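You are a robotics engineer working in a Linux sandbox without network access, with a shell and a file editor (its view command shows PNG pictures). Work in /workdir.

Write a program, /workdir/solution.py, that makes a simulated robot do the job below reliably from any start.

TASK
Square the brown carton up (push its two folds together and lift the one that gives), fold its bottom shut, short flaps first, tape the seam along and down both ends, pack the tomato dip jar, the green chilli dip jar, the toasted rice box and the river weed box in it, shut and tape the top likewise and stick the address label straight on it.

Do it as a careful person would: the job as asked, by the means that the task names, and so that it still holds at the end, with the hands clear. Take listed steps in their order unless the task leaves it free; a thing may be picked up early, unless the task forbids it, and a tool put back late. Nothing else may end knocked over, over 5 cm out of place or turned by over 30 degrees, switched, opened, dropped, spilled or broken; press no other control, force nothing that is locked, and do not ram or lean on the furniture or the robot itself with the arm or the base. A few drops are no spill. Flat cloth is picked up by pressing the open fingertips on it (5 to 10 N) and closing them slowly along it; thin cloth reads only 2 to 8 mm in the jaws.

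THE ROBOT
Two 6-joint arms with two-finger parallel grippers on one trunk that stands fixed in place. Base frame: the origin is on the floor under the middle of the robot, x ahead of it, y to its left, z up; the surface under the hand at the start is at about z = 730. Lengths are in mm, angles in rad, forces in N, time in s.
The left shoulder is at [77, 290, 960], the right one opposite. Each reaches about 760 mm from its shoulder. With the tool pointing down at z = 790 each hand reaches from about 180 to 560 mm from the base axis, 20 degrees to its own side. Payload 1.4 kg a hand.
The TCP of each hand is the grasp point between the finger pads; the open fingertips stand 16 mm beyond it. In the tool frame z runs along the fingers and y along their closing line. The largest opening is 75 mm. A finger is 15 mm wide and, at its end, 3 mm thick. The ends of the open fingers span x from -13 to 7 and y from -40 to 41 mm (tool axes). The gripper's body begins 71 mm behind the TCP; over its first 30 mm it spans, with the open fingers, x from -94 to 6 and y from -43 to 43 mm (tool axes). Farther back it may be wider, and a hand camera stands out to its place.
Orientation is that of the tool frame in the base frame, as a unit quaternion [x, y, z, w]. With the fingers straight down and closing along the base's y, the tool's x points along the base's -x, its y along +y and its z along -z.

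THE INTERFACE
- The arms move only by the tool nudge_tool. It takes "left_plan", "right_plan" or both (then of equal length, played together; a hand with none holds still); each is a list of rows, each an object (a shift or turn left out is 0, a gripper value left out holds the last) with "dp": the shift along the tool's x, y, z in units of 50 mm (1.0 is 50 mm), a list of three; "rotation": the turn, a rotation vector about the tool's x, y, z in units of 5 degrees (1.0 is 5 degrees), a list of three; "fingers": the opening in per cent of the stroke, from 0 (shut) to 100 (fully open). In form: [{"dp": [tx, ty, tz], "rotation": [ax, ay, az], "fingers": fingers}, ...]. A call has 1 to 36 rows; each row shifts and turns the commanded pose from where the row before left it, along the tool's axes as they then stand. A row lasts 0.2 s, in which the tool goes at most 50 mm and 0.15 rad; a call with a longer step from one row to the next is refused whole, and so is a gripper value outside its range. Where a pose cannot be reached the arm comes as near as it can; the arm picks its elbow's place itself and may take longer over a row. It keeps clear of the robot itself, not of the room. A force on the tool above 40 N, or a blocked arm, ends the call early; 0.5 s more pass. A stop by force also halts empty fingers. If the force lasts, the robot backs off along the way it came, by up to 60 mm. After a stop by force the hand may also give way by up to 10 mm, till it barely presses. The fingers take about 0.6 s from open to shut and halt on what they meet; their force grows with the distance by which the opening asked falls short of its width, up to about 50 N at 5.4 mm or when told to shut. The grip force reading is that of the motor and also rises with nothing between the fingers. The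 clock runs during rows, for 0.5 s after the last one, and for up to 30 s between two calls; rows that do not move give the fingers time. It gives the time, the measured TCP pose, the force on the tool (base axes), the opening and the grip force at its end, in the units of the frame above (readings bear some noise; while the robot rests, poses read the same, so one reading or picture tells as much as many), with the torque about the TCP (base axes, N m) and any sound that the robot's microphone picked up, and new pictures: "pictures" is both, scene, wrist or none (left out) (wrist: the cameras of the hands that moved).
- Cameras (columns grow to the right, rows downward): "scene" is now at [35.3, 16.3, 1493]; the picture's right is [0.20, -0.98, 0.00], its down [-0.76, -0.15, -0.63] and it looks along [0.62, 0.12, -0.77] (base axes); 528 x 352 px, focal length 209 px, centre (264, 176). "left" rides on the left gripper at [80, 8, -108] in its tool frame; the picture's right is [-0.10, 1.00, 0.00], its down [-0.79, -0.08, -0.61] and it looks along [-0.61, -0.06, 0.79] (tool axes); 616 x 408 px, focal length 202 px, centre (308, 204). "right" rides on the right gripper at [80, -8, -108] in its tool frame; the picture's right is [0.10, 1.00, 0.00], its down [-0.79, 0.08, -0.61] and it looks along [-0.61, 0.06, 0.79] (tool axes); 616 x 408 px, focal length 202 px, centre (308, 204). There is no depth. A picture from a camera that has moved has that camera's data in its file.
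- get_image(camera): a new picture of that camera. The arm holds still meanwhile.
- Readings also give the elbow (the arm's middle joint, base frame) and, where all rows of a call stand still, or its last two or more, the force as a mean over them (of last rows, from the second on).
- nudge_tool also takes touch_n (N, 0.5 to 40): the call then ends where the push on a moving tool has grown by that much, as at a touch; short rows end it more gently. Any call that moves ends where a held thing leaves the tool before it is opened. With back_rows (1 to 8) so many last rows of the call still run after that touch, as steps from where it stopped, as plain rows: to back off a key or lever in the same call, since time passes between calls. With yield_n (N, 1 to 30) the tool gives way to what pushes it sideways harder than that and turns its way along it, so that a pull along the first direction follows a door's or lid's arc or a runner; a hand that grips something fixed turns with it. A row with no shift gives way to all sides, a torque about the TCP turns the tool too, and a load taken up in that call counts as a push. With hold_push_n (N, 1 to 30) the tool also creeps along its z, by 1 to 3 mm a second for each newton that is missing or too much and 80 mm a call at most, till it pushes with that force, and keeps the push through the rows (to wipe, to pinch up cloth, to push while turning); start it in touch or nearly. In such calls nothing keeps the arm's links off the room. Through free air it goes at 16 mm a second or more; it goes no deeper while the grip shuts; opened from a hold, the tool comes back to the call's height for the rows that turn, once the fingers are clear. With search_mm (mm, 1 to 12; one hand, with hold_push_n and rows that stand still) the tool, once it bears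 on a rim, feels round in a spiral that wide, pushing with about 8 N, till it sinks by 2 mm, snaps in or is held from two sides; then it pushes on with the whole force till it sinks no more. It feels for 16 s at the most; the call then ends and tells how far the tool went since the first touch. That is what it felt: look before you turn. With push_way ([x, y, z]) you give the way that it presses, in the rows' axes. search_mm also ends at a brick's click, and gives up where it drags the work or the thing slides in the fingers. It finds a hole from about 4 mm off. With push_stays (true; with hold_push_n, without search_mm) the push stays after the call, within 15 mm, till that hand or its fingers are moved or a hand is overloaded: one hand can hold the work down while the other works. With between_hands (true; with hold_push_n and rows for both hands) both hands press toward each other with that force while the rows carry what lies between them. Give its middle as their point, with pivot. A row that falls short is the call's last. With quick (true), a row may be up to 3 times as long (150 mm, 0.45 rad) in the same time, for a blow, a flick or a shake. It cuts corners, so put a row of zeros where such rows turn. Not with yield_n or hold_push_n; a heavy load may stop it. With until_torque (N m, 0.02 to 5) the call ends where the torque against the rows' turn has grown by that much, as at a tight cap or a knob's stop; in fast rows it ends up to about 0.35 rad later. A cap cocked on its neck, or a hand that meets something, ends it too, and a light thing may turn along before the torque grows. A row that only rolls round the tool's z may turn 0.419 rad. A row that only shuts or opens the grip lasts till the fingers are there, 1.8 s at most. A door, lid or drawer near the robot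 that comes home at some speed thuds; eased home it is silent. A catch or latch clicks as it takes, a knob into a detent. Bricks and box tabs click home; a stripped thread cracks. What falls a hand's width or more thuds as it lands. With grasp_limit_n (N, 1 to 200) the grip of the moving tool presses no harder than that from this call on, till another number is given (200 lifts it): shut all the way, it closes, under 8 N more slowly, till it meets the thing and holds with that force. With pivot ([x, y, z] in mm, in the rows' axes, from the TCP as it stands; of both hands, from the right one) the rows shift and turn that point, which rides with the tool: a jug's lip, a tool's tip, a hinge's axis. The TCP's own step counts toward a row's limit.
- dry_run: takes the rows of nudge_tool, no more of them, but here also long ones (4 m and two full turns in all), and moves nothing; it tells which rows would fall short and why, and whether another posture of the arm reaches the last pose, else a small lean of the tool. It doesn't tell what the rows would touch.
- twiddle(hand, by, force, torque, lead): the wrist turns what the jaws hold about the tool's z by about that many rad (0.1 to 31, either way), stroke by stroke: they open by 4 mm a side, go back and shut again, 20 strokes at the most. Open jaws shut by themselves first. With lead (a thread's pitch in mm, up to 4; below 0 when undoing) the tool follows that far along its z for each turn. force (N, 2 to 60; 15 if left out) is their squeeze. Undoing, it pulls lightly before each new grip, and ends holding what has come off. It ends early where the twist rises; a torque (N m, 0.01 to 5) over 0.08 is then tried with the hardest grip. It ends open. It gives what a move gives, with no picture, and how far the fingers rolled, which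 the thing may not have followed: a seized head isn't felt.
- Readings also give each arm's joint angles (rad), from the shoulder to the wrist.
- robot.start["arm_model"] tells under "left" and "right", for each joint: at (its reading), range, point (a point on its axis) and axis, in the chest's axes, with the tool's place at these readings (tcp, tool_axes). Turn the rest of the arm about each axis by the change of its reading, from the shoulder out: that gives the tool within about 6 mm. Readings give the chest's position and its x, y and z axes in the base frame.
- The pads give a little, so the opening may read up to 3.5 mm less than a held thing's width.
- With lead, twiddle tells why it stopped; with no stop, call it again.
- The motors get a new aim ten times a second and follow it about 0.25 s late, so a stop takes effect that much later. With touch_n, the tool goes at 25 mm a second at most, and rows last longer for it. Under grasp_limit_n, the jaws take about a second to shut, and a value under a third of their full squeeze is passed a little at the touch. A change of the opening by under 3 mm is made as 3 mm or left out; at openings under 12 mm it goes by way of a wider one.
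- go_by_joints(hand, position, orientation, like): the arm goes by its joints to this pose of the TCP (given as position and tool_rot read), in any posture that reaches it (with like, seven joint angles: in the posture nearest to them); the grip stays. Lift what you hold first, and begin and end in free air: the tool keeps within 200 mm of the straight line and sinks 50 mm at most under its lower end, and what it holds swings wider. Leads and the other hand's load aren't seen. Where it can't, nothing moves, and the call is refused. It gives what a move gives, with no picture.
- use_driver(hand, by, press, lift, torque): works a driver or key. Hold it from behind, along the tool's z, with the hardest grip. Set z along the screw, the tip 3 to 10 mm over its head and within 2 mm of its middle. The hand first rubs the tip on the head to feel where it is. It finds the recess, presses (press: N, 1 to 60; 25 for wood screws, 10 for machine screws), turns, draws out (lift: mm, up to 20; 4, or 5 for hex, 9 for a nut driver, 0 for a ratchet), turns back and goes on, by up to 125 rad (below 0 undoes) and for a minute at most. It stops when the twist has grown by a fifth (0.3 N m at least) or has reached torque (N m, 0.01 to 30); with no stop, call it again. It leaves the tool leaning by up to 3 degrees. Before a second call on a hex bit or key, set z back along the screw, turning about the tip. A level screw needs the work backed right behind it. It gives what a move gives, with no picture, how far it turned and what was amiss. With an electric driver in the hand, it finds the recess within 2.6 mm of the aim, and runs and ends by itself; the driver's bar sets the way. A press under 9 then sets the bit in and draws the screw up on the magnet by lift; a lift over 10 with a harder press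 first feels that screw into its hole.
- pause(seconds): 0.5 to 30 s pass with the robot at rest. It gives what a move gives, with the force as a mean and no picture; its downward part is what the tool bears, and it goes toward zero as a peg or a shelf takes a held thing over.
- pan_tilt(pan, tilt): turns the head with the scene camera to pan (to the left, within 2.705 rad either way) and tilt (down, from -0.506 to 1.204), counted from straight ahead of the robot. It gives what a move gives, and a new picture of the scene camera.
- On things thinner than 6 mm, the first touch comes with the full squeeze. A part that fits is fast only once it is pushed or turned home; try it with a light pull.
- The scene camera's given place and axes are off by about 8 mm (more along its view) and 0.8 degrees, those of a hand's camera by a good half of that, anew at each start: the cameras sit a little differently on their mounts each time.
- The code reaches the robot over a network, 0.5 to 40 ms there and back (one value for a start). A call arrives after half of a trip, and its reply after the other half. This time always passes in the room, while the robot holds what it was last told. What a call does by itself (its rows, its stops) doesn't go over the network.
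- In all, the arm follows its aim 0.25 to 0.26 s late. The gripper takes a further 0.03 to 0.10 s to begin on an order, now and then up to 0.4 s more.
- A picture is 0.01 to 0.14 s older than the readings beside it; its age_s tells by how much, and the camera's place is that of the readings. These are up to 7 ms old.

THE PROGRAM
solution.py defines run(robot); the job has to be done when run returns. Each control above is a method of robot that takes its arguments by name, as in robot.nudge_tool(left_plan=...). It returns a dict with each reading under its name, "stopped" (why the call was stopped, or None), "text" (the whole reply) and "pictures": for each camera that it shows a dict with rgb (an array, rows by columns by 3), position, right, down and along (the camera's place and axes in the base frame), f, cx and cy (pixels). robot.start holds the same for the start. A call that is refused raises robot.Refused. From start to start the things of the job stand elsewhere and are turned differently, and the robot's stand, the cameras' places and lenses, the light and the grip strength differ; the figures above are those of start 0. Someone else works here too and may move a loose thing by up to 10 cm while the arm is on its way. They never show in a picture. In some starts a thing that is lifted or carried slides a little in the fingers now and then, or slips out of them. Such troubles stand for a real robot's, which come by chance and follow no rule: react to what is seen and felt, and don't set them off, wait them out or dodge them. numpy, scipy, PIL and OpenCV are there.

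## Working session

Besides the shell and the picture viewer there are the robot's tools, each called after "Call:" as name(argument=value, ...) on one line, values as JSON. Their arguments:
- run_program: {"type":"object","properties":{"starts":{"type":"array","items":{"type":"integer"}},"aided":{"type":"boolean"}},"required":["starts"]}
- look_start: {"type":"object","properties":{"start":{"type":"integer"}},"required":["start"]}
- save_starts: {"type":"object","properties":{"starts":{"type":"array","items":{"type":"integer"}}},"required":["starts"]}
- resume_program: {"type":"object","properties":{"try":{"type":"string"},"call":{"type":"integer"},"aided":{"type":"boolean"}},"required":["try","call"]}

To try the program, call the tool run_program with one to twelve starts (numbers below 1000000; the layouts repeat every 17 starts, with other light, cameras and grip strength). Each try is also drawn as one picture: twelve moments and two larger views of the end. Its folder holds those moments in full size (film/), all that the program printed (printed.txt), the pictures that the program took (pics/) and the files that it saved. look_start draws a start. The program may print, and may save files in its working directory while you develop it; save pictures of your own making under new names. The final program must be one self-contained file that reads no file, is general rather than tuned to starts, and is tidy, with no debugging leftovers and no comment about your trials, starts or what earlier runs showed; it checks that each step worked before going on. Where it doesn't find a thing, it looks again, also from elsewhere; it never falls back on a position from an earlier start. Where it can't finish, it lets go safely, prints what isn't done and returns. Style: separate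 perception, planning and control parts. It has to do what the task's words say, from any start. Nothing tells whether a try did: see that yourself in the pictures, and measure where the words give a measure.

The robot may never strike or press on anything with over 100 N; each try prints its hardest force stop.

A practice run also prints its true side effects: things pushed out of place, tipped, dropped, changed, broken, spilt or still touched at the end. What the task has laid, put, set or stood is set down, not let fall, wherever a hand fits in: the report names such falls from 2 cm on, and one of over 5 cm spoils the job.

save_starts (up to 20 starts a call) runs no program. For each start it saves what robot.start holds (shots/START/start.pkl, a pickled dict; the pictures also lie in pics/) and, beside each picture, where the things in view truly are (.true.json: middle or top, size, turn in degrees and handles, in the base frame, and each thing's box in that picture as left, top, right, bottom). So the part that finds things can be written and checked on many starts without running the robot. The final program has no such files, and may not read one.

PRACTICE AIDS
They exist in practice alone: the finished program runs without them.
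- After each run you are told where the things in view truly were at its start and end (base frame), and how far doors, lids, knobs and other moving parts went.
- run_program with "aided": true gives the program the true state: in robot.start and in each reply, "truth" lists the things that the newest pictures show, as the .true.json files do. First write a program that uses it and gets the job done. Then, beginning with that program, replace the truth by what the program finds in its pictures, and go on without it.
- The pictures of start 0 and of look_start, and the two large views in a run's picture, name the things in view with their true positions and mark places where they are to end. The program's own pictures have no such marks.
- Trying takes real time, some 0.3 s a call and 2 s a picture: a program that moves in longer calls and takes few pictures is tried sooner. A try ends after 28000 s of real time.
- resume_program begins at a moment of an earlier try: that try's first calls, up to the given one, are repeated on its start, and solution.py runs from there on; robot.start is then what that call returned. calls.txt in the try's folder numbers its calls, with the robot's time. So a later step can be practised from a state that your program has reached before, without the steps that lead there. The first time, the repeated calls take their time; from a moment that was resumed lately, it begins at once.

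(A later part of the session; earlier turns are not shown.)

```bash
cd /workdir && sed -n 1,290p src/35_plans.py; cat src/38_packing.py
```

```text
class Touch:
    """A fingertip on a point of a thing. The point is in the thing's frame, the tool's R in the room's."""

    def __init__(self, point, R, tip):
        self.point, self.R, self.tip = point, R, tip

    def pose(self, frame, shift=0):
        return tip_pose(frame(self.point) + shift, self.R, self.tip)


class Hold:
    """A grip on a thing: the tool's pose in the thing's frame, and the opening and the length of the way in."""

    def __init__(self, arm, pose, opening, way_in):
        self.arm, self.pose, self.opening, self.way_in = arm, pose, opening, way_in

    def hover(self, frame):
        return (frame * self.pose).backed(self.way_in)

    def settled(self, part):
        """The grip after the thing has turned some part of the way to lie flush between the pads."""
        closing = self.pose.R[:, 1]
        turn = cross(closing, unit(closing * (1, 1, 0)))
        return Pose(self.pose.p, exp_rot(part * turn) @ self.pose.R)


class Folds:
    """Both hands at the lying carton's left (-1) and right (1) fold. Places are along and above its flat frame."""
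    HOOK = 22.0

    def __init__(self, frame, arms, pitches, height):
        self.frame, self.heights = frame, {-1: None, 1: height}
        self.arms, self.pitches = dict(zip((-1, 1), arms)), dict(zip((-1, 1), pitches))

    @staticmethod
    def hook(shear):
        """Where one finger lies on the half open carton while the other one is behind its upper right fold."""
        return vec(-21, 7) + Carton.WIDTH * vec(cos(shear), sin(shear))

    def leg(self, side, place, push=None):
        leg = Planner.fold_tool(self.frame, side, self.pitches[side], *place, self.heights[side])
        leg.push = None if push is None else self.frame.R @ push
        return leg

    def legs(self, left, right, left_push=None, right_push=None):
        return {self.arms[-1]: self.leg(-1, left, left_push), self.arms[1]: self.leg(1, right, right_push)}

    def tips(self):
        return np.array([self.frame.local(arm.pose(self.leg(side, (0, 0)).at))[::2] for side, arm in self.arms.items()])


def aims(arm, point, pitches, swings=range(-45, 46, 15), rolls=range(-120, 121, 20)):
    """Orientations of a tool near a point, counted from the plane that the arm works in."""
    pitch, swing, roll = grid(pitches, swings, rolls)
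    return down(heading(point - arm.model.chain.base), pitch) @ rx(swing) @ rz(roll)


def slipperiness(R, way):
    """A cost for pushing along a way with so much lean that the fingers' smooth edges touch, and not their pads."""
    x, _, z = np.moveaxis(apply(np.swapaxes(R, -1, -2), way), -1, 0)
    return 4 * np.maximum(0, -0.05 - x) + 6 * np.maximum(0, x - z + 0.3)


def slide(start, goal, part, haste=1.0):
    """Poses part of the way along the table from a start to goals. Haste lets the shift outrun the turn."""
    turn = wrap(heading(goal.R[..., 0]) - heading(start.R[:, 0]))
    return Pose(start.p + (goal.p - start.p) * np.minimum(1, part * haste)[..., None], rz(part * turn) @ start.R)


def through(knots):
    """For rows of four knots, sixteen steps that lead straight from knot to knot."""
    return np.column_stack([np.interp(np.arange(16) / 5, range(4), row) for row in np.eye(4)]) @ knots


def rising_ways(low, high, up, random, n=2500):
    """Rows of tool poses from a low one to a high one. Each shifts, rises, turns, and tilts an axis of the tool at its own times."""
    tilt = unit(cross(low.R @ up, high.R @ up) + 1e-9) * np.arccos(np.clip(up @ low.R.T @ high.R @ up, -1, 1))
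    turn = log_rot(exp_rot(-tilt) @ high.R @ low.R.T)
    parts = np.sort(random.uniform(-0.5, 1.5, (n, 2, 4)).clip(0, 1), 1)
    via = low.p + parts[..., [0, 0, 1]] * (high.p - low.p)
    via[..., :2] += random.normal(size=(n, 2, 2)) * random.choice((0, 0, 50, 120), (n, 2, 1))
    via[..., 2] += random.choice((0, 0, 0, 30, 60, 100), (n, 2))
    via[::3, 1, :2] = via[::3, 0, :2]
    steps = through(np.hstack([np.tile([*low.p, 0, 0], (n, 1, 1)), np.dstack([via, parts[..., 2:]]), np.tile([*high.p, 1, 1], (n, 1, 1))]))
    turns = turn - 2 * np.pi * unit(turn + 1e-9) * (norm(turn) > 1.2) * (random.random((n, 1, 1)) < 0.3)
    return Pose(steps[..., :3], exp_rot(steps[..., 4:] * tilt) @ exp_rot(steps[..., 3:4] * turns) @ low.R)


def winding_ways(start, goal, random, n=2500):
    """Rows of postures from a start to a goal. Each joint moves at its own times, and strays a little."""
    via = start + np.sort(random.uniform(-0.2, 1.2, (n, 2, 6)).clip(0, 1), 1) * (goal - start)
    via += random.normal(size=(n, 1, 6)) * random.choice((0.1, 0.2, 0.3), (n, 1, 1))
    return through(np.hstack([np.tile(start, (n, 1, 1)), via, np.tile(goal, (n, 1, 1))]))


class Planner:
    """Chooses places for things, and ways for the hands that are within reach and free."""
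    PARKS = {"left": Pose((230, 430, 1000), down(20, 20)), "right": Pose((130, -560, 1000), down(-70, 20))}

    def __init__(self, world, left, right):
        self.world, self.left, self.right = world, left, right

    def other(self, arm):
        return self.left if arm is self.right else self.right

    def space(self, arm, opening=None, put=(), touch=(), skip=(), other="as it is", **options):
        """An arm's room, with some things put elsewhere, some to be touched and some left out."""
        things = {**self.world.things, **{thing.name: thing for thing in put}}
        left_out = [*skip, *[thing.name for thing in touch]]
        return Space(arm.model, arm.opening if opening is None else opening,
                     [solid for name, thing in things.items() if name not in left_out for solid in thing.solids()],
                     [solid for thing in touch for solid in thing.solids()],
                     self.other(arm).balls() if isinstance(other, str) else other, arm.held, **options)

    def retreat(self, arm):
        """The pose to which a hand best draws back from whatever it may be touching."""
        back, up = grid((0, 40, 80), (0, 40, 80, 140))
        ends, space = arm.goal.backed(back[:, None]).moved(up[:, None] * Z), self.space(arm)
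        q, margin = arm.model.inverse(Pose.stack([arm.goal.moved(part * (ends.p - arm.goal.p)) for part in (0.2, 0.5, 1)], 1))
        return ends[np.argmax(np.minimum(space.clearance(q), 25).sum(1) - (back + up) / 50 - 1000 * (margin.min(1) < 0))]

    def carrying_ways(self, arm, goal):
        """Rows of postures by which a hand may take what it holds to a posture.

        Those come first that keep it low, level and well over the table the most, where a fall would do no harm."""
        (thing, hold), model, random = arm.holds, arm.model, np.random.default_rng(0)
        start, end = model.forward(arm.q_goal), model.forward(goal)
        order = 1 if start.p[2] <= end.p[2] else -1
        by_tool, margin = model.inverse(rising_ways(*(start, end)[::order], hold.pose.R[2], random)[:, ::order])
        by_joints = winding_ways(arm.q_goal, goal, random)
        q = np.vstack([by_tool, by_joints])
        margin = np.vstack([margin, model.inverse(model.forward(by_joints))[1]])
        q = q[(margin.min(1) >= min(0.05, margin[0, 0], margin[0, -1])) & (np.abs(np.diff(q, axis=1)).max((1, 2)) < 0.9)]
        poses = model.forward(q) * hold.pose.inverse()
        middle = poses(thing.BALANCE)
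        height = middle[..., 2] - middle[..., [0, -1], 2].min(1, keepdims=True)
        harm = 1 + np.abs(height) / 40 + 6 * np.arccos(poses.R[..., 2, 2].clip(-1, 1))
        harm += np.clip(50 - self.world.table.inset(middle), 0, 80) / 10
        harm += np.clip(norm((middle - model.chain.base)[..., :2]) - 540, 0, 160) / 10
        length, angle = poses[:, :-1].gap(poses[:, 1:])
        return q[np.argsort(((length + 60 * angle) * (harm[:, :-1] + harm[:, 1:])).sum(1))]

    def lookouts(self, arm, point, count, distances, room, side=None):
        """Postures from which a hand's camera sees a point, if need be from one side, as unlike each other as can be."""
        random, n = np.random.default_rng(0), 1500 + 400 * count
        slant = np.column_stack([random.uniform(-1.3, 0.4, n), random.uniform(-1.3, 1.3, n), np.ones(n)])
        slant = slant if side is None else side + Z + random.uniform(-0.8, 0.8, (n, 1)) * cross(side, Z)
        eye = point + unit(slant) * random.uniform(*distances, (n, 1))
        R = axes(point - eye, vec(1, 0.01, 0.02)) @ rz(random.uniform(0, 360, n)) @ rx(-random.uniform(10, 28, n))
        R = R if side is None else R @ ry(random.uniform(-30, 30, n))
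        demand = Demand(self.space(arm), [Pose(eye, R) * arm.model.mount().inverse()], room, 0.15)
        merits = demand.merits()
        q = demand.q[merits >= (1 if merits.max() >= 1 else 0.4), 0]
        if not len(q):
            return []
        weights = vec(1.5, 1.5, 1.5, 1, 1, 0.6)
        picks = [np.argmin(norm((q - (arm.q_goal if count == 1 else q.mean(0))) * weights))]
        while len(picks) < count:
            picks.append(np.argmax(norm((q[:, None] - q[picks]) * weights).min(1)))
        return list(q[picks])

    def press(self, arm, point, frames, space):
        """A shut fingertip that presses down on a point of a thing, in each of the thing's frames."""
        R = aims(arm, frames[0](point), range(0, 81, 10))
        touch = Touch(point, R, foremost(R, -Z))
        poses = [touch.pose(frames[0], 30 * Z)] + [touch.pose(frame) for frame in frames]
        cost = 0.8 * (1 + R[:, 2, 2]) + slipperiness(R, -Z)
        return [(Touch(point, R[row], touch.tip[row]), score) for row, score in ranked([Demand(space, poses, 10)], cost)]

    # ---------------------------------------------------------------- places for the carton

    def work_place(self):
        """Where the carton stands for the work, with room to turn it over: x runs along it to the right, y away from the robot."""
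        x, y, yaw = grid(range(470, 541, 5), range(-200, -99, 5), (-47, -50, -53, -56))
        places = on_table(x, y, yaw)[:, None]
        foot = places(np.column_stack(grid((-108, 0, 108), (-78, 78), (20,))))
        sweep = places(np.column_stack(grid((-118, 0, 118), (-90, 40, 125), (20,))))
        fixed = self.world.solids("table", "carton", *[good.name for good in GOODS])
        cost = np.hypot(1.5 * (x - 487), y + 130) + np.abs(yaw + 50) * 4
        cost += 4 * np.maximum(0, 15 - self.world.table.inset(foot).min(1))
        cost += 2 * np.maximum(0, 20 - distance(fixed, sweep).min(1))
        return places[np.argmin(cost), 0]

    @staticmethod
    def place_of(carton):
        return on_table(*carton.pose.p[:2], heading(carton.pose.R[:, 0]))

    def work_room(self, place):
        """The room that goods have to leave free for the standing carton, and for taking up the gun."""
        return [block((-128, 128), (-100, 150), (0, 200)).placed(place),
                block((-230, 130), (-150, 130), (0, 200)).placed(self.world["tape gun"].pose), *self.far_room(place)]

    @staticmethod
    def far_room(place):
        """The room in which goods would be out of reach behind the standing carton."""
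        return [block((545, 900), (-700, -10), (TABLE, TABLE + 200)), block((-128, 128), (90, 170), (0, 200)).placed(place)]

    @staticmethod
    def flat_frame(carton_pose):
        """The frame on the table under the flat carton's middle."""
        return on_table(*carton_pose(75 * X)[:2], heading(carton_pose.R[:, 0]))

    FOLD_HEIGHTS, FOLD_LEANS = {-1: 3.0, 1: 9.6}, {-1: 30, 1: 24}
    FOLD_WAYS = {-1: ((-192, 30), (-192, 3), (-180, 3), (-205, 25), (-280, 100)),
                 1: ((192, 30), (192, 9), (165, 105), (-5, 165), (-115, 105))}

    @staticmethod
    def fold_tool(frame, side, pitch, x, z, height=None):
        """A waypoint with a fingertip's corner before the left (-1) or the right (1) fold.

        The hand leans, and is so far open that the corner is at that height while the other finger is on the table."""
        R = rx(pitch) @ rz(-6 * side) @ ry(side * Planner.FOLD_LEANS[side]) @ axes(-Z, -Y)
        opening = np.max((height or Planner.FOLD_HEIGHTS[side]) / np.abs(R[..., 2, 1])) - 6
        opening *= opening > 3
        corner = vec(6.5, side * (opening / 2 + 3), 16)
        return Go(frame * tip_pose(vec(x, -10, z), R, corner), opening, at=corner)

    def squaring_room(self):
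        """The room that the carton and the hands need while it is squared, in the flat frame."""
        legs = [self.fold_tool(Pose(), side, pitch, *place)
                for side, way in self.FOLD_WAYS.items() for place in way for pitch in (0, 8)]
        balls = np.vstack([Cloud(hand_balls(leg.opening) + (0, 0, 0, 10)).placed(leg.to).balls for leg in legs])
        return [block((-188, 188), (-131, 131), (0, 200)), block((-250, 0), (-131, 131), (60, 200)),
                Cloud(balls[balls[:, 2] - balls[:, 3] < 80])]

    @staticmethod
    def swept_room(start, goal, haste):
        """The room that the flat carton sweeps on its way."""
        return [block((-188, 188), (-131, 131), (0, 200)).placed(slide(start, goal, np.array(part), haste))
                for part in np.linspace(0.1, 1, 10)]

    def fold_demands(self, frames, pitches, skip):
        return [Demand(self.space(arm, 8 + 8 * side, touch=[World.TOP], skip=skip, other=None, free_balls=FINGER_BALLS),
                       [self.fold_tool(frames, side, pitch, *place).to for place in self.FOLD_WAYS[side]], 10, 0.15)
                for arm, side, pitch in zip((self.left, self.right), (-1, 1), pitches)]

    @staticmethod
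    def flap_room(frame):
        """How much farther from the robot the carton lies than a hand needs to get at its near flaps."""
        return frame.p[..., 0] - 414 - (heading(frame.R[..., 0]) + 90)

    def fold_pitches(self, frame):
        """How far each hand pitches forward to square the carton where it lies, or None if it cannot."""
        pitch_left, pitch_right = grid((0, 8, 16), (0, 8, 16))
        demands = self.fold_demands(frame, (pitch_left, pitch_right), ["carton"])
        if self.flap_room(frame) > 0 and self.world.table.inset(frame(vec((-200, -30, 0), (200, -30, 0)))).min() > 0:
            for row, score in ranked(demands, (pitch_left + pitch_right) / 100):
                if score > 0.25:
                    return pitch_left[row], pitch_right[row]
        return None

    def squaring_place(self):
        """The flat frame at which to square the carton, and the haste of the way there."""
        carton, goods = self.world["carton"], self.world.goods()
        start = self.flat_frame(carton.pose)
        x, y, yaw, haste, pitch = grid(range(380, 541, 15), range(-280, -59, 15), range(-111, -68, 7), (1, 3), (0, 8))
        goals = on_table(x, y, yaw)
        outline = start.local(carton.pose(carton.outline()))
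        fixed = self.world.solids("table", "carton", *[good.name for good in goods])
        rooms = self.squaring_room()
        room, gaps = np.full(len(x), 50.0), [good.gap(rooms, goals.inverse() * good.pose) for good in goods]
        for part in np.linspace(0.125, 1, 8):
            frames = slide(start, goals, part, haste)
            room = np.minimum(room, distance(fixed, frames[:, None](outline)).min(1) - min(15, 100 * part - 15))
            gaps = [np.minimum(gap, good.gap(rooms[:1], frames.inverse() * good.pose)) for gap, good in zip(gaps, goods)]
        inset = self.world.table.inset(goals[:, None](vec((-200, -50, 0), (200, -50, 0)))).min(1)
        length, angle = start.gap(goals)
        cost = length / 600 + angle / 4 + pitch / 60 + np.abs(yaw + 90) / 200 + haste / 100
        cost += np.maximum(0, -room) / 10 + np.maximum(0, 20 - inset) / 25
        cost += sum(0.3 * (gap < 0) + np.clip(8 - gap, 0, 8) / 80 for gap in gaps)
        demands = self.fold_demands(goals, (pitch, 0 * pitch), ["carton", *[good.name for good in goods]])
        for demand in demands:
            demand.room = 18
        row = choose("square the carton", demands, np.where(self.flap_room(goals) > 8, cost, np.inf))
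        return goals[row], haste[row]

    def carton_drag(self, start, goal):
        """A fingertip of each hand on the flat carton, to drag it from one flat frame to another."""
        frames = [slide(start, goal, np.array(part)) for part in (0, 0.5, 1)]
        carton, best = self.world["carton"], []
        points = np.column_stack(grid(range(-140, 141, 35), (-80, -40, 0, 40, 80), (8,)))
        places = np.array([frame(points) for frame in frames])
        points, places = (array[..., self.world.table.inset(places).min(0) > 20, :] for array in (points, places))
        first, second = (index.astype(int) for index in grid(range(len(points)), range(len(points))))
        reach = [norm((places - arm.model.chain.base)[..., :2]).max(0) for arm in (self.left, self.right)]
        cost = np.abs(norm(points[first] - points[second]) - 190) + 0.5 * norm(points[first] + points[second])
        cost += 0.5 * np.maximum(0, reach[0][first] - 480) + 0.5 * np.maximum(0, reach[1][second] - 480)
        cost += np.maximum(0, 140 - (places[:, first, 1] - places[:, second, 1]).min(0))


class PackingPlanner(TapingPlanner):
    """Plans how the right hand puts the goods into the carton. They keep to the left, out of the right flap's sweep.

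    The hand is nearly as long as the carton: its body has to pass the right flap's edge, and later its camera the left one's.
    So a slot is a place on the floor, and the places over which the good is lowered at first and at last."""
    SLOTS = {"tomato dip jar": ((-77, 46), (-67, 40), (-67, 40)), "green chilli dip jar": ((-77, -28), (-67, -24), (-67, -24)),
             "toasted rice box": ((0, 44), (-16, 39), (2, 40)), "river weed box": ((0, -17), (-16, -17), (2, -17))}
    DESCENT = ((195, 20), (140, 12), (100, 4), (75, 0), (65, 0), (35, 0), (8, 0))

    def way_in(self, good, goal):
        """A good's poses from over the carton down to its goal, which is in the frame of the carton's floor.

        High up, the hand cannot point straight down, so the good leans toward the robot at first."""
        floor, (slot, first, last) = self.world["carton"].floor(), vec(*self.SLOTS[good.name])
        return [floor * Pose(goal.p + (*((first if height > 70 else last) - slot), height), rx(lean) @ goal.R)
                for height, lean in self.DESCENT] + [floor * goal]

    def packing_grips(self, good):
        """The grip that fits best into the carton, in each of a good's like turns, and the good's goal with each.

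        The hand tilts to lift its camera over the left flap, and leans away from the long wall. The other flaps give a little."""
        carton = self.world["carton"].folded({(wall, "top"): 0 for wall in Carton.HINGE})
        (x, y), (half_width, _, half_height), jar = self.SLOTS[good.name][0], good.shape[0].half, isinstance(good, Jar)
        tilt, lean, yaw = grid((3, 6, 9, 12, 15), range(-8, 13, 4), range(-30, 31, 10) if jar else (0,))
        grips = Pose(np.tile((0, 0 if jar else 6, 2 * half_height - 1), (len(tilt), 1)), down(90, -tilt))
        goals = Pose(np.column_stack([0 * lean + x, 0 * lean + y, half_width * np.abs(sin(lean))]), rx(np.sign(y) * lean) @ rz(yaw - 90))
        giving = carton.folded({(wall, "top"): -9 for wall in ("front", "right", "back")})
        space = self.space(self.right, 45, skip=[carton.name, good.name], other=None)
        space.solids += [panel.placed(carton.pose) for (_, end), panel in giving.panels().items() if end != "bottom"]
        space.solids += [solid.placed(carton.floor()) for packed in self.world.packed for solid in packed.solids()]
        way = [pose * grips for pose in self.way_in(good, goals)]
        wrist = Space(self.right.model, 45, [], carton.solids(), free_balls=len(hand_balls(0)))
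        demands = [Demand(space, way[:-1], 16, 0.15), Demand(space, way[-1:], 3, 0.15), Demand(wrist, way[-1:], 20, 0.15)]
        row = choose(f"pack the {good.name}", demands, np.abs(lean) / 100 + tilt / 200)
        turns = Pose(R=rz(np.arange(0, 360, 20 if jar else 180)))
        return turns * grips[row], goals[row] * turns.inverse()

    def packing(self, good):
        """The hold and the goal for a good, or None if it cannot be taken in that way where it is."""
        grips, goals = self.packing_grips(good)
        options = [(score, Hold(self.right, grips[row], opening, 70), goals[row]) for opening, penalty in self.openings(good)
                   for row, score in ranked([self.pick_demand(good, self.right, good.pose * grips, opening)], penalty)
                   if score > 0.15]
        return best_of(options, "take a good") if options else None

    def staging(self, good):
        """A hold on a good, and a pose on the table from which the right hand can pack it. None if there is none."""
        grips, _ = self.packing_grips(good)
        spots, costs = self.free_spots(good, (), ())
        near = norm((spots.p - self.right.model.chain.base)[:, :2]) < 510
        poses = spots[near][:, None] * grips
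        demand = self.pick_demand(good, self.right, Pose(poses.p.reshape(-1, 3), poses.R.reshape(-1, 3, 3)), self.openings(good)[1][0])
        merit = demand.merits().reshape(-1, len(grips.p)).max(1)
        return self.carry(good, spots[near], np.where(merit > 0.5, costs[near] - 1.5 * merit, np.inf))
```

```bash
cd /workdir && grep -n "^class \|^def " src/10_geometry.py && sed -n '/^class Thing/,/^class Carton/p' src/10_geometry.py; sed -n '/^class Gun/,$p' src/10_geometry.py | head -120; cat src/63_taping.py
```

```text
18:class Trouble(Exception):
22:def vec(*values):
26:def norm(v):
30:def unit(v):
34:def cross(a, b):
38:def apply(R, v):
43:def about(axis, radians):
54:def rx(degrees):
58:def ry(degrees):
62:def rz(degrees):
66:def sin(degrees):
70:def cos(degrees):
74:def exp_rot(v):
78:def log_rot(R):
82:def wrap(degrees, period=360):
86:def heading(v):
90:def axes(z, x):
97:def down(yaw=0, pitch=0, roll=0):
102:def grid(*ranges):
107:class Pose:
159:def twist(before, after):
164:def twisted(pose, change):
168:def on_table(x, y, yaw, height=0.0):
175:def finger_outline():
185:def foremost(R, way):
190:def tip_pose(point, R, tip=FINGERTIP):
195:class Chain:
246:class ArmModel:
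322:class Solid:
363:class Cloud:
378:def block(xs, ys, zs):
384:def distance(solids, points):
394:class Thing:
441:class Gripped(Thing):
452:class Jar(Thing):
469:class Packet(Thing):
482:class Label(Thing):
501:class Gun(Thing):
520:class Carton(Thing):
class Thing:
    """A rigid thing: the solids that fill it, and those (marks) that show its paints."""
    PRINT, SQUEEZE, GIRTH = 0.0, 200.0, 45.0
    WEIGHT, BALANCE = 0.0, np.zeros(3)
    SLIP = vec(6, 0.5, 6, *np.radians([0.5, 5, 0.5]))

    def __init__(self, name, shape, paints=(), marks=None, turns=range(0, 180, 15)):
        self.name, self.shape, self.paints, self.turns = name, shape, paints, turns
        self.marks, self.pose = marks or shape, on_table(0, 0, 0)

    def at(self, pose):
        other = copy.copy(self)
        other.pose = pose
        return other

    def changed(self, change):
        return self.at(twisted(self.pose, change))

    @property
    def fallen(self):
        return self.pose.R[2, 2] < 0.5

    def upright(self):
        """The thing as it should rest, where it is now."""
        return self.at(on_table(*self.pose.p[:2], heading(self.pose.R[:, 0])))

    def stances(self):
        """The ways in which it may rest after a fall, the likeliest first."""
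        return [self.upright()]

    def bodies(self):
        return [self.pose(mark.vertices()) for mark in self.marks]

    def solids(self):
        return [solid.placed(self.pose) for solid in self.shape]

    def balls(self, frame):
        """Balls that stand in for the thing, in the frame of the hand that carries it."""
        return np.vstack([solid.placed(frame.inverse()).balls(24) for solid in self.solids()])

    def gap(self, solids, poses=None):
        """How far the thing is from some solids, or would be at each of some poses."""
        balls = np.vstack([solid.balls(36) for solid in self.shape])
        poses = self.pose if poses is None else poses[:, None]
        return (distance(solids, poses(balls[:, :3])) - balls[:, 3]).min(-1) - 5


class Gripped(Thing):
    """A thing in a hand. It shifts and turns along the tool's axes."""

    def __init__(self, thing, grip, tool):
        super().__init__(thing.name, thing.shape, thing.paints, thing.marks)
        self.pose, self.tool = tool * grip.inverse(), tool

    def changed(self, change):
        return self.at(self.tool * twisted(Pose(), change) * self.tool.inverse() * self.pose)


class Jar(Thing):
    """A jar. Standing, it is known by its lid; lying, also by its dip and the band round that."""
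    LID, BODY = Solid(Pose((0, 0, 58.5)), (43.5, 43.5, 15), True), Solid(Pose((0, 0, 23)), (49, 49, 42), True)

    def __init__(self, name, lid, dip):
        super().__init__(name, [Solid(Pose((0, 0, 33)), (52, 52, 66), True)], [lid], [self.LID], turns=[0])
        self.dip = dip

    def upright(self):
        return Jar(self.name, self.paints[0], self.dip).at(super().upright().pose)

    def stances(self):
        lying = self.at(self.upright().pose * Pose(27 * Z, rx(93)))
        lying.marks, lying.paints, lying.turns = [self.LID, self.BODY], [self.paints[0], self.dip, "cream"], range(0, 360, 15)
        return [self.upright(), lying]


class Packet(Thing):
    """A small box. A white print, so many mm long, parts its paint."""
    PRINT, SQUEEZE, GIRTH = 50.0, 12.0, 42.0

    def __init__(self, name, paint, size):
        middle = Pose((0, 0, size[2] / 2))
        super().__init__(name, [Solid(middle, size)], [paint, "white"], [Solid(middle, vec(*size) - (1, 1.5, 1))])


GOODS = [Jar("tomato dip jar", "red", "rust"), Jar("green chilli dip jar", "green", "olive"),
         Packet("toasted rice box", "yellow", (45, 75, 40)), Packet("river weed box", "teal", (45, 85, 35))]


class Label(Thing):
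    """The address label. Its y runs along it, away from the end that overhangs the feeder."""
    WIDTH, LENGTH, FEEDER_TOP = 76.0, 114.0, 75.0
    GIRTH, GRIPPED, DROOP = 0.0, vec(0, -41, 0), 15.0
    SLIP = vec(6, 2, 6, *np.radians([6, 5, 2]))

    def __init__(self):
        super().__init__("address label", [Solid(Pose(), (self.WIDTH + 1, self.LENGTH + 1, 0.2))], ["white"])
        self.pose = on_table(0, 0, 0, self.FEEDER_TOP)

    def drooping(self, tool):
        """The label as it hangs from the fingers of a tool that has pulled it off the feeder."""
        tilt = np.degrees(np.arcsin(-tool.R[2, 2])) + self.DROOP
        return self.at(Pose(tool(FINGERTIP), rz(heading(self.pose.R[:, 0])) @ rx(-tilt)) * Pose(-self.GRIPPED))

    def feeder(self):
        return Thing("label feeder", [block((-60, 60), (-34, 84), (-self.FEEDER_TOP, 0))]).at(self.pose)


class Gun(Thing):
    """The tape gun. Its frame is under its middle as it lies, x toward its head."""
    ROLLER, ROLLER_RADIUS = vec(141, -50, 29), 12.0
    GIRTH, WEIGHT, BALANCE = 22.0, 4.3, vec(30, -5, 25)
    ROLL, HANDLE = vec(38, 10, 29), vec(-86.5, -17, 29)

    def __init__(self):
        shape = [Solid(Pose(self.ROLL), (105, 105, 56), True), Solid(Pose(self.HANDLE), (134, 22, 36)),
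                 Solid(Pose(self.ROLLER), (24, 24, 56), True), Solid(Pose((118, -26, 29), rz(-55)), (50, 20, 56)),
                 Solid(Pose((0, -3, 3)), (70, 50, 6))]
        marks = [Solid(Pose(self.ROLL + (0, 0, 25)), (73, 73, 1), True), Solid(Pose(self.HANDLE), (127.5, 17.5, 29.5))]
        super().__init__("tape gun", shape, ["red"], marks, turns=range(0, 360, 8))

    def stances(self):
        """It lies flat, or stands on its roll like a wheel, with its head or its handle down."""
        wheel = self.upright().pose * Pose(self.shape[0].half[0] * Z, rx(-90))
        return [self.upright(), *[self.at(wheel * Pose(R=rz(angle)) * Pose(-self.ROLL)) for angle in (50, -21)]]


class Carton(Thing):
class Gun(Thing):
    """The tape gun. Its frame is under its middle as it lies, x toward its head."""
    ROLLER, ROLLER_RADIUS = vec(141, -50, 29), 12.0
    GIRTH, WEIGHT, BALANCE = 22.0, 4.3, vec(30, -5, 25)
    ROLL, HANDLE = vec(38, 10, 29), vec(-86.5, -17, 29)

    def __init__(self):
        shape = [Solid(Pose(self.ROLL), (105, 105, 56), True), Solid(Pose(self.HANDLE), (134, 22, 36)),
                 Solid(Pose(self.ROLLER), (24, 24, 56), True), Solid(Pose((118, -26, 29), rz(-55)), (50, 20, 56)),
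                 Solid(Pose((0, -3, 3)), (70, 50, 6))]
        marks = [Solid(Pose(self.ROLL + (0, 0, 25)), (73, 73, 1), True), Solid(Pose(self.HANDLE), (127.5, 17.5, 29.5))]
        super().__init__("tape gun", shape, ["red"], marks, turns=range(0, 360, 8))

    def stances(self):
        """It lies flat, or stands on its roll like a wheel, with its head or its handle down."""
        wheel = self.upright().pose * Pose(self.shape[0].half[0] * Z, rx(-90))
        return [self.upright(), *[self.at(wheel * Pose(R=rz(angle)) * Pose(-self.ROLL)) for angle in (50, -21)]]


class Carton(Thing):
    """The carton. Its frame lies in the middle of the squared walls: x runs from the
    left wall to the right, y from the bottom to the top, z from front to back."""
    LENGTH, WIDTH, CARD, FLAP = 210.0, 150.0, 3.5, 75.0
    HINGE = {"front": 48.0, "right": 44.5, "back": 48.0, "left": 44.5}
    ENDS = {"bottom": -1, "top": 1}
    HALF = vec(LENGTH / 2 + CARD, 48 + CARD / 2, WIDTH / 2 + CARD)
    FLAT, WEIGHT, GIRTH = 2.1, 1.0, 3.0
    taped, fallen = (), False

    def __init__(self, pose=on_table(0, 0, 0, HALF[2] + 2.2), shear=FLAT):
        self.name, self.paints, self.turns = "carton", ["card", "tape"], range(-90, 90, 6)
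        self.pose, self.shear = pose, shear
        self.flaps = {(wall, end): 0.0 for wall in self.HINGE for end in self.ENDS}

    def folded(self, flaps=(), shear=None):
        other = copy.copy(self)
        other.flaps, other.shear = {**self.flaps, **dict(flaps)}, self.shear if shear is None else shear
        return other

    def changed(self, change):
        """After the pose, a change may go on with the shear and the eight flaps."""
        other = super().changed(change)
        if len(change) == 6:
            return other
        return other.folded({key: angle + step for (key, angle), step in zip(self.flaps.items(), change[7:])
                             if key[1] not in self.taped}, self.shear + change[6] * (not self.taped))

    def sealed(self, end):
        other = self.folded({(wall, end): 90 for wall in self.HINGE}, 90)
        other.taped = (*self.taped, end)
        return other

    def corners(self):
        """The four upright creases: front left, front right, back right, back left."""
        a, b = vec(-self.LENGTH / 2, 0, -self.WIDTH / 2), vec(self.LENGTH / 2, 0, -self.WIDTH / 2)
        side = self.WIDTH * vec(cos(self.shear), 0, sin(self.shear))
        return [a, b, b + side, a + side]

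    def wall(self, name):
        """A wall's frame in the carton's: x along it, y up it, z inward. Also its length."""
        corners, i = self.corners(), list(self.HINGE).index(name)
        a, b = corners[i], corners[(i + 1) % 4]
        R = ry(-(0, self.shear, 180, self.shear + 180)[i])
        return Pose((a + b) / 2 - R[:, 2] * self.CARD / 2, R), norm(b - a)

    def hinge(self, name, end, angle=None):
        sign = self.ENDS[end]
        angle = self.flaps[name, end] if angle is None else angle
        return Pose((0, sign * self.HINGE[name], 0), np.diag([sign, sign, 1.0]) @ rx(angle))

    def flap(self, name, end, angle=None):
        """A flap's frame in the room: at its hinge, y out along it, z to its inner face."""
        return self.pose * self.wall(name)[0] * self.hinge(name, end, angle)

    def panels(self):
        """The twelve boards as solids in the carton's frame."""
        panels = {}
        for name, hinge in self.HINGE.items():
            frame, length = self.wall(name)
            panels[name, "wall"] = Solid(frame, (length, 2 * hinge, self.CARD))
            for end in self.ENDS:
                panels[name, end] = Solid(frame * self.hinge(name, end) * Pose((0, self.FLAP / 2, 0)),
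                                          (length - 2 * self.CARD, self.FLAP, self.CARD))
        return panels

    LOOSE = np.concatenate([[10, 10, 2], np.radians([1.5, 1.5, 6]), [6], [6] * 8])

    def standing(self, place, end):
        """Its pose on a place with that end up: the bottom while all is open, or the top once the bottom is shut."""
        height = self.HINGE["front"] + self.FLAP + 0.5 if end == "bottom" else self.HALF[1]
        return place * Pose(height * Z, rx(90 * self.ENDS[end]))

    def seam(self, end):
        """The frame on the middle of the shut upper end: x runs along the seam to the left, z up."""
        return Pose(self.pose((0, self.ENDS[end] * self.HALF[1], 0)), axes(Z, -self.pose.R[:, 0]))

    def floor(self):
        """The frame on the middle of the upright carton's floor: x runs along it to the right, z up."""
        return on_table(*self.pose.p[:2], heading(self.pose.R[:, 0]), 2 * self.CARD)

    def contains(self, good):
        return bool((np.abs(self.floor().local(good.pose.p)[:2]) < self.HALF[::2] - 10).all())

    def relaxed(self):
        """The carton after the flaps that no tape holds have sprung back."""
        return self.folded({(wall, end): min(angle, 85 if wall in ("left", "right") else 48)
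                            for (wall, end), angle in self.flaps.items() if end not in self.taped})

    def variants(self):
        """The states in which trouble may have left the carton, the likeliest first."""
        if max(self.flaps[wall, "top"] for wall in self.HINGE) > 30:
            return [self.relaxed(), self]
        place = on_table(*self.pose.p[:2], heading(self.pose.R[:, 0]))
        ends = [self.HALF[1] if self.flaps["front", end] > 45 else 123.5 for end in self.ENDS]
        rolled = [self.relaxed().folded(shear=88).at(place * Pose(height * Z, rx(angle)))
                  for angle, height in ((0, self.HALF[2]), (90, ends[0]), (180, self.HALF[2]), (-90, ends[1]))]
        sheared = [self.folded(shear=shear) for shear in (self.FLAT, 20, 40, 65) if self.pose.R[2, 2] > 0.9 and not self.taped]
        return [self.relaxed(), self, *sheared, *sorted(rolled, key=lambda other: self.pose.gap(other.pose)[1])]

    @staticmethod

    # ---------------------------------------------------------------- taping

    def take_gun(self, plan):
        """Pick the gun up. The plan gives a hold and anything else, and that is returned."""
        def approach(gun):
            hold, _ = chosen = plan()
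            return chosen, lambda gun: {hold.arm: Go(hold.hover(gun.pose), hold.opening)}

        gun, (hold, rest) = self.approach("tape gun", approach)
        self.gun_home = self.gun_home or gun.pose
        self.pick(gun, hold)
        return rest

    def lay_gun(self, goal):
        self.locate(self.set_down(self.right, goal), self.right)

    def haul_gun(self, touch, goal):
        """Slide the gun by its roll."""
        def hover(gun):
            return {self.right: Go(touch.pose(gun.pose, 30 * Z), 60)}

        gun, _ = self.approach("tape gun", lambda gun: (None, hover))
        self.gun_home = self.gun_home or gun.pose
        self.drag(gun.pose, goal, {self.right: touch}, self.plan.HAULING)
        self.locate(gun.at(goal), self.right)

    def tape(self, end):
        """Shut the long flaps and tape them: up the right wall, along the seam and down the left wall."""
        plan, right = self.plan, self.right
        self.keep_in_place(end, plan.taping_place(end, self.place), 0.065)
        stroke = plan.stroke(end)
        if not plan.takes_gun(stroke.hold):
            if not plan.gun_holds(self.world["tape gun"].pose):
                self.haul_gun(*plan.gun_haul(self.world["tape gun"].pose))
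            self.lay_gun(self.take_gun(lambda: plan.gun_turn_for(stroke.hold)))
        rest = self.take_gun(lambda: (stroke.hold, self.world["tape gun"].pose))
        stroke.hold = right.holds[1]
        self.go(right, stroke.poses(self.carton, stroke.waiting)[0])
        touch = self.shut_flaps(stroke)
        self.go(right, stroke.poses(self.carton, stroke.first)[0])
        self.rig.settle(right)
        self.eyes.check_grip(right)
        self.lead_gun(stroke, touch)
        self.lay_gun(rest)
        self.check_tape(end)

    def check_tape(self, end):
        """See that the long flaps have stayed down, and that the seam and both tails show tape."""
        self.park(self.right)
        untaped = self.carton
        shares = [self.eyes.taped_share("scene", end, 0) if self.eyes.find(untaped.sealed(end)) else 0]
        if shares[0] < 0.5:
            self.world.put(untaped.at(self.carton.pose))
            raise Trouble(f"the {end} did not stay shut")
        seam = self.carton.seam(end)
        for arm, side in ((self.right, -1), (self.left, 1)) * bool(shares[0] > 0.92):
            for q in self.plan.lookouts(arm, seam((108 * side, 0, -30)), 1, (150, 240), 30, 1.2 * side * seam.R[:, 0]):
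                self.go(arm, q)
                shares.append(self.eyes.taped_share(arm.name, end, side))
                self.park(arm)
        if shares[0] <= 0.92 or min(shares) < 0.7:
            raise Trouble(f"the tape on the {end} has a gap")

    def return_gun(self):
        def at_home():
            return self.gun_home is None or np.all(np.less(self.world["tape gun"].pose.gap(self.gun_home), (25, 0.25)))

        if at_home():
            return
        touch, goal = (None, self.gun_home) if self.plan.gun_holds(self.gun_home) else self.plan.gun_haul(self.gun_home)
        if self.plan.gun_holds(self.world["tape gun"].pose):
            self.lay_gun(self.take_gun(lambda: self.plan.gun_turn(Pose.stack([goal]))))
        if touch:
            self.haul_gun(touch, self.gun_home)
        if not at_home():
            raise Trouble("the tape gun is not in its place")

    def lead_gun(self, stroke, shutting):
        """The left hand holds the flaps shut till the tape does, and then the carton while its left wall is taped."""
        plan, left = self.plan, self.left
        self.roll(stroke, stroke.first, shutting, plan.HOLDING)
        self.lift_off(left, shutting)
        self.park(left)
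        self.roll(stroke, stroke.middle)
        steadying, seam = plan.steadying(stroke), self.carton.seam(stroke.end)
        self.go(left, steadying.pose(seam, 25 * Z), 0)
        self.rig.settle(left, within=2)
        self.move(left, [steadying.pose(seam), Go(push=-plan.LIGHT * Z, at=steadying.tip)], speed=50)
        self.roll(stroke, stroke.last, steadying, plan.LIGHT)
        self.lift_off(left, steadying)
        self.park(left)
        self.roll(stroke, stroke.leaving)

    def roll(self, stroke, steps, touch=None, least=0):
        """Lead the gun's roller through some steps. The left hand, if it has a touch on the carton, bears the roller's push.

        If the carton gives way to the roller all the same, the rest of the stroke follows it."""
        arm, drag, given = self.right, 0.3, 0 * X
        roller = stroke.hold.pose.local(Gun.ROLLER)
        for step in steps:
            angle, force = step[3:]
            inward, ahead = vec((cos(angle), 0, -sin(angle)), (sin(angle), 0, cos(angle))) @ self.carton.seam(stroke.end).R.T
            if not force:
                self.world.put(self.carton.at(self.carton.pose.moved(given)))
            press = force * (self.plan.veering(self.carton.seam(stroke.end), touch) if angle == 180 and force else inward)
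            legs = {arm: Go(stroke.poses(self.carton, [step])[0], push=press + drag * (force > 0) * ahead, at=roller)}
            if touch:
                legs[self.left] = Go(push=self.plan.holding(press, least), at=touch.tip)
            self.bear(legs, speed=45)
            lag = arm.goal(roller) - arm.pose(roller)
            drag = np.clip(drag + 0.6 * (lag @ ahead) / arm.lead_of(ahead, roller), 0, 2)
            given = inward * (force > 0 and angle != 90) * np.interp(-lag @ inward, (2, 6, 50), (0, 9, 53))
            if norm(lag + given) > 28:
                raise Trouble("the roller left its way")
```

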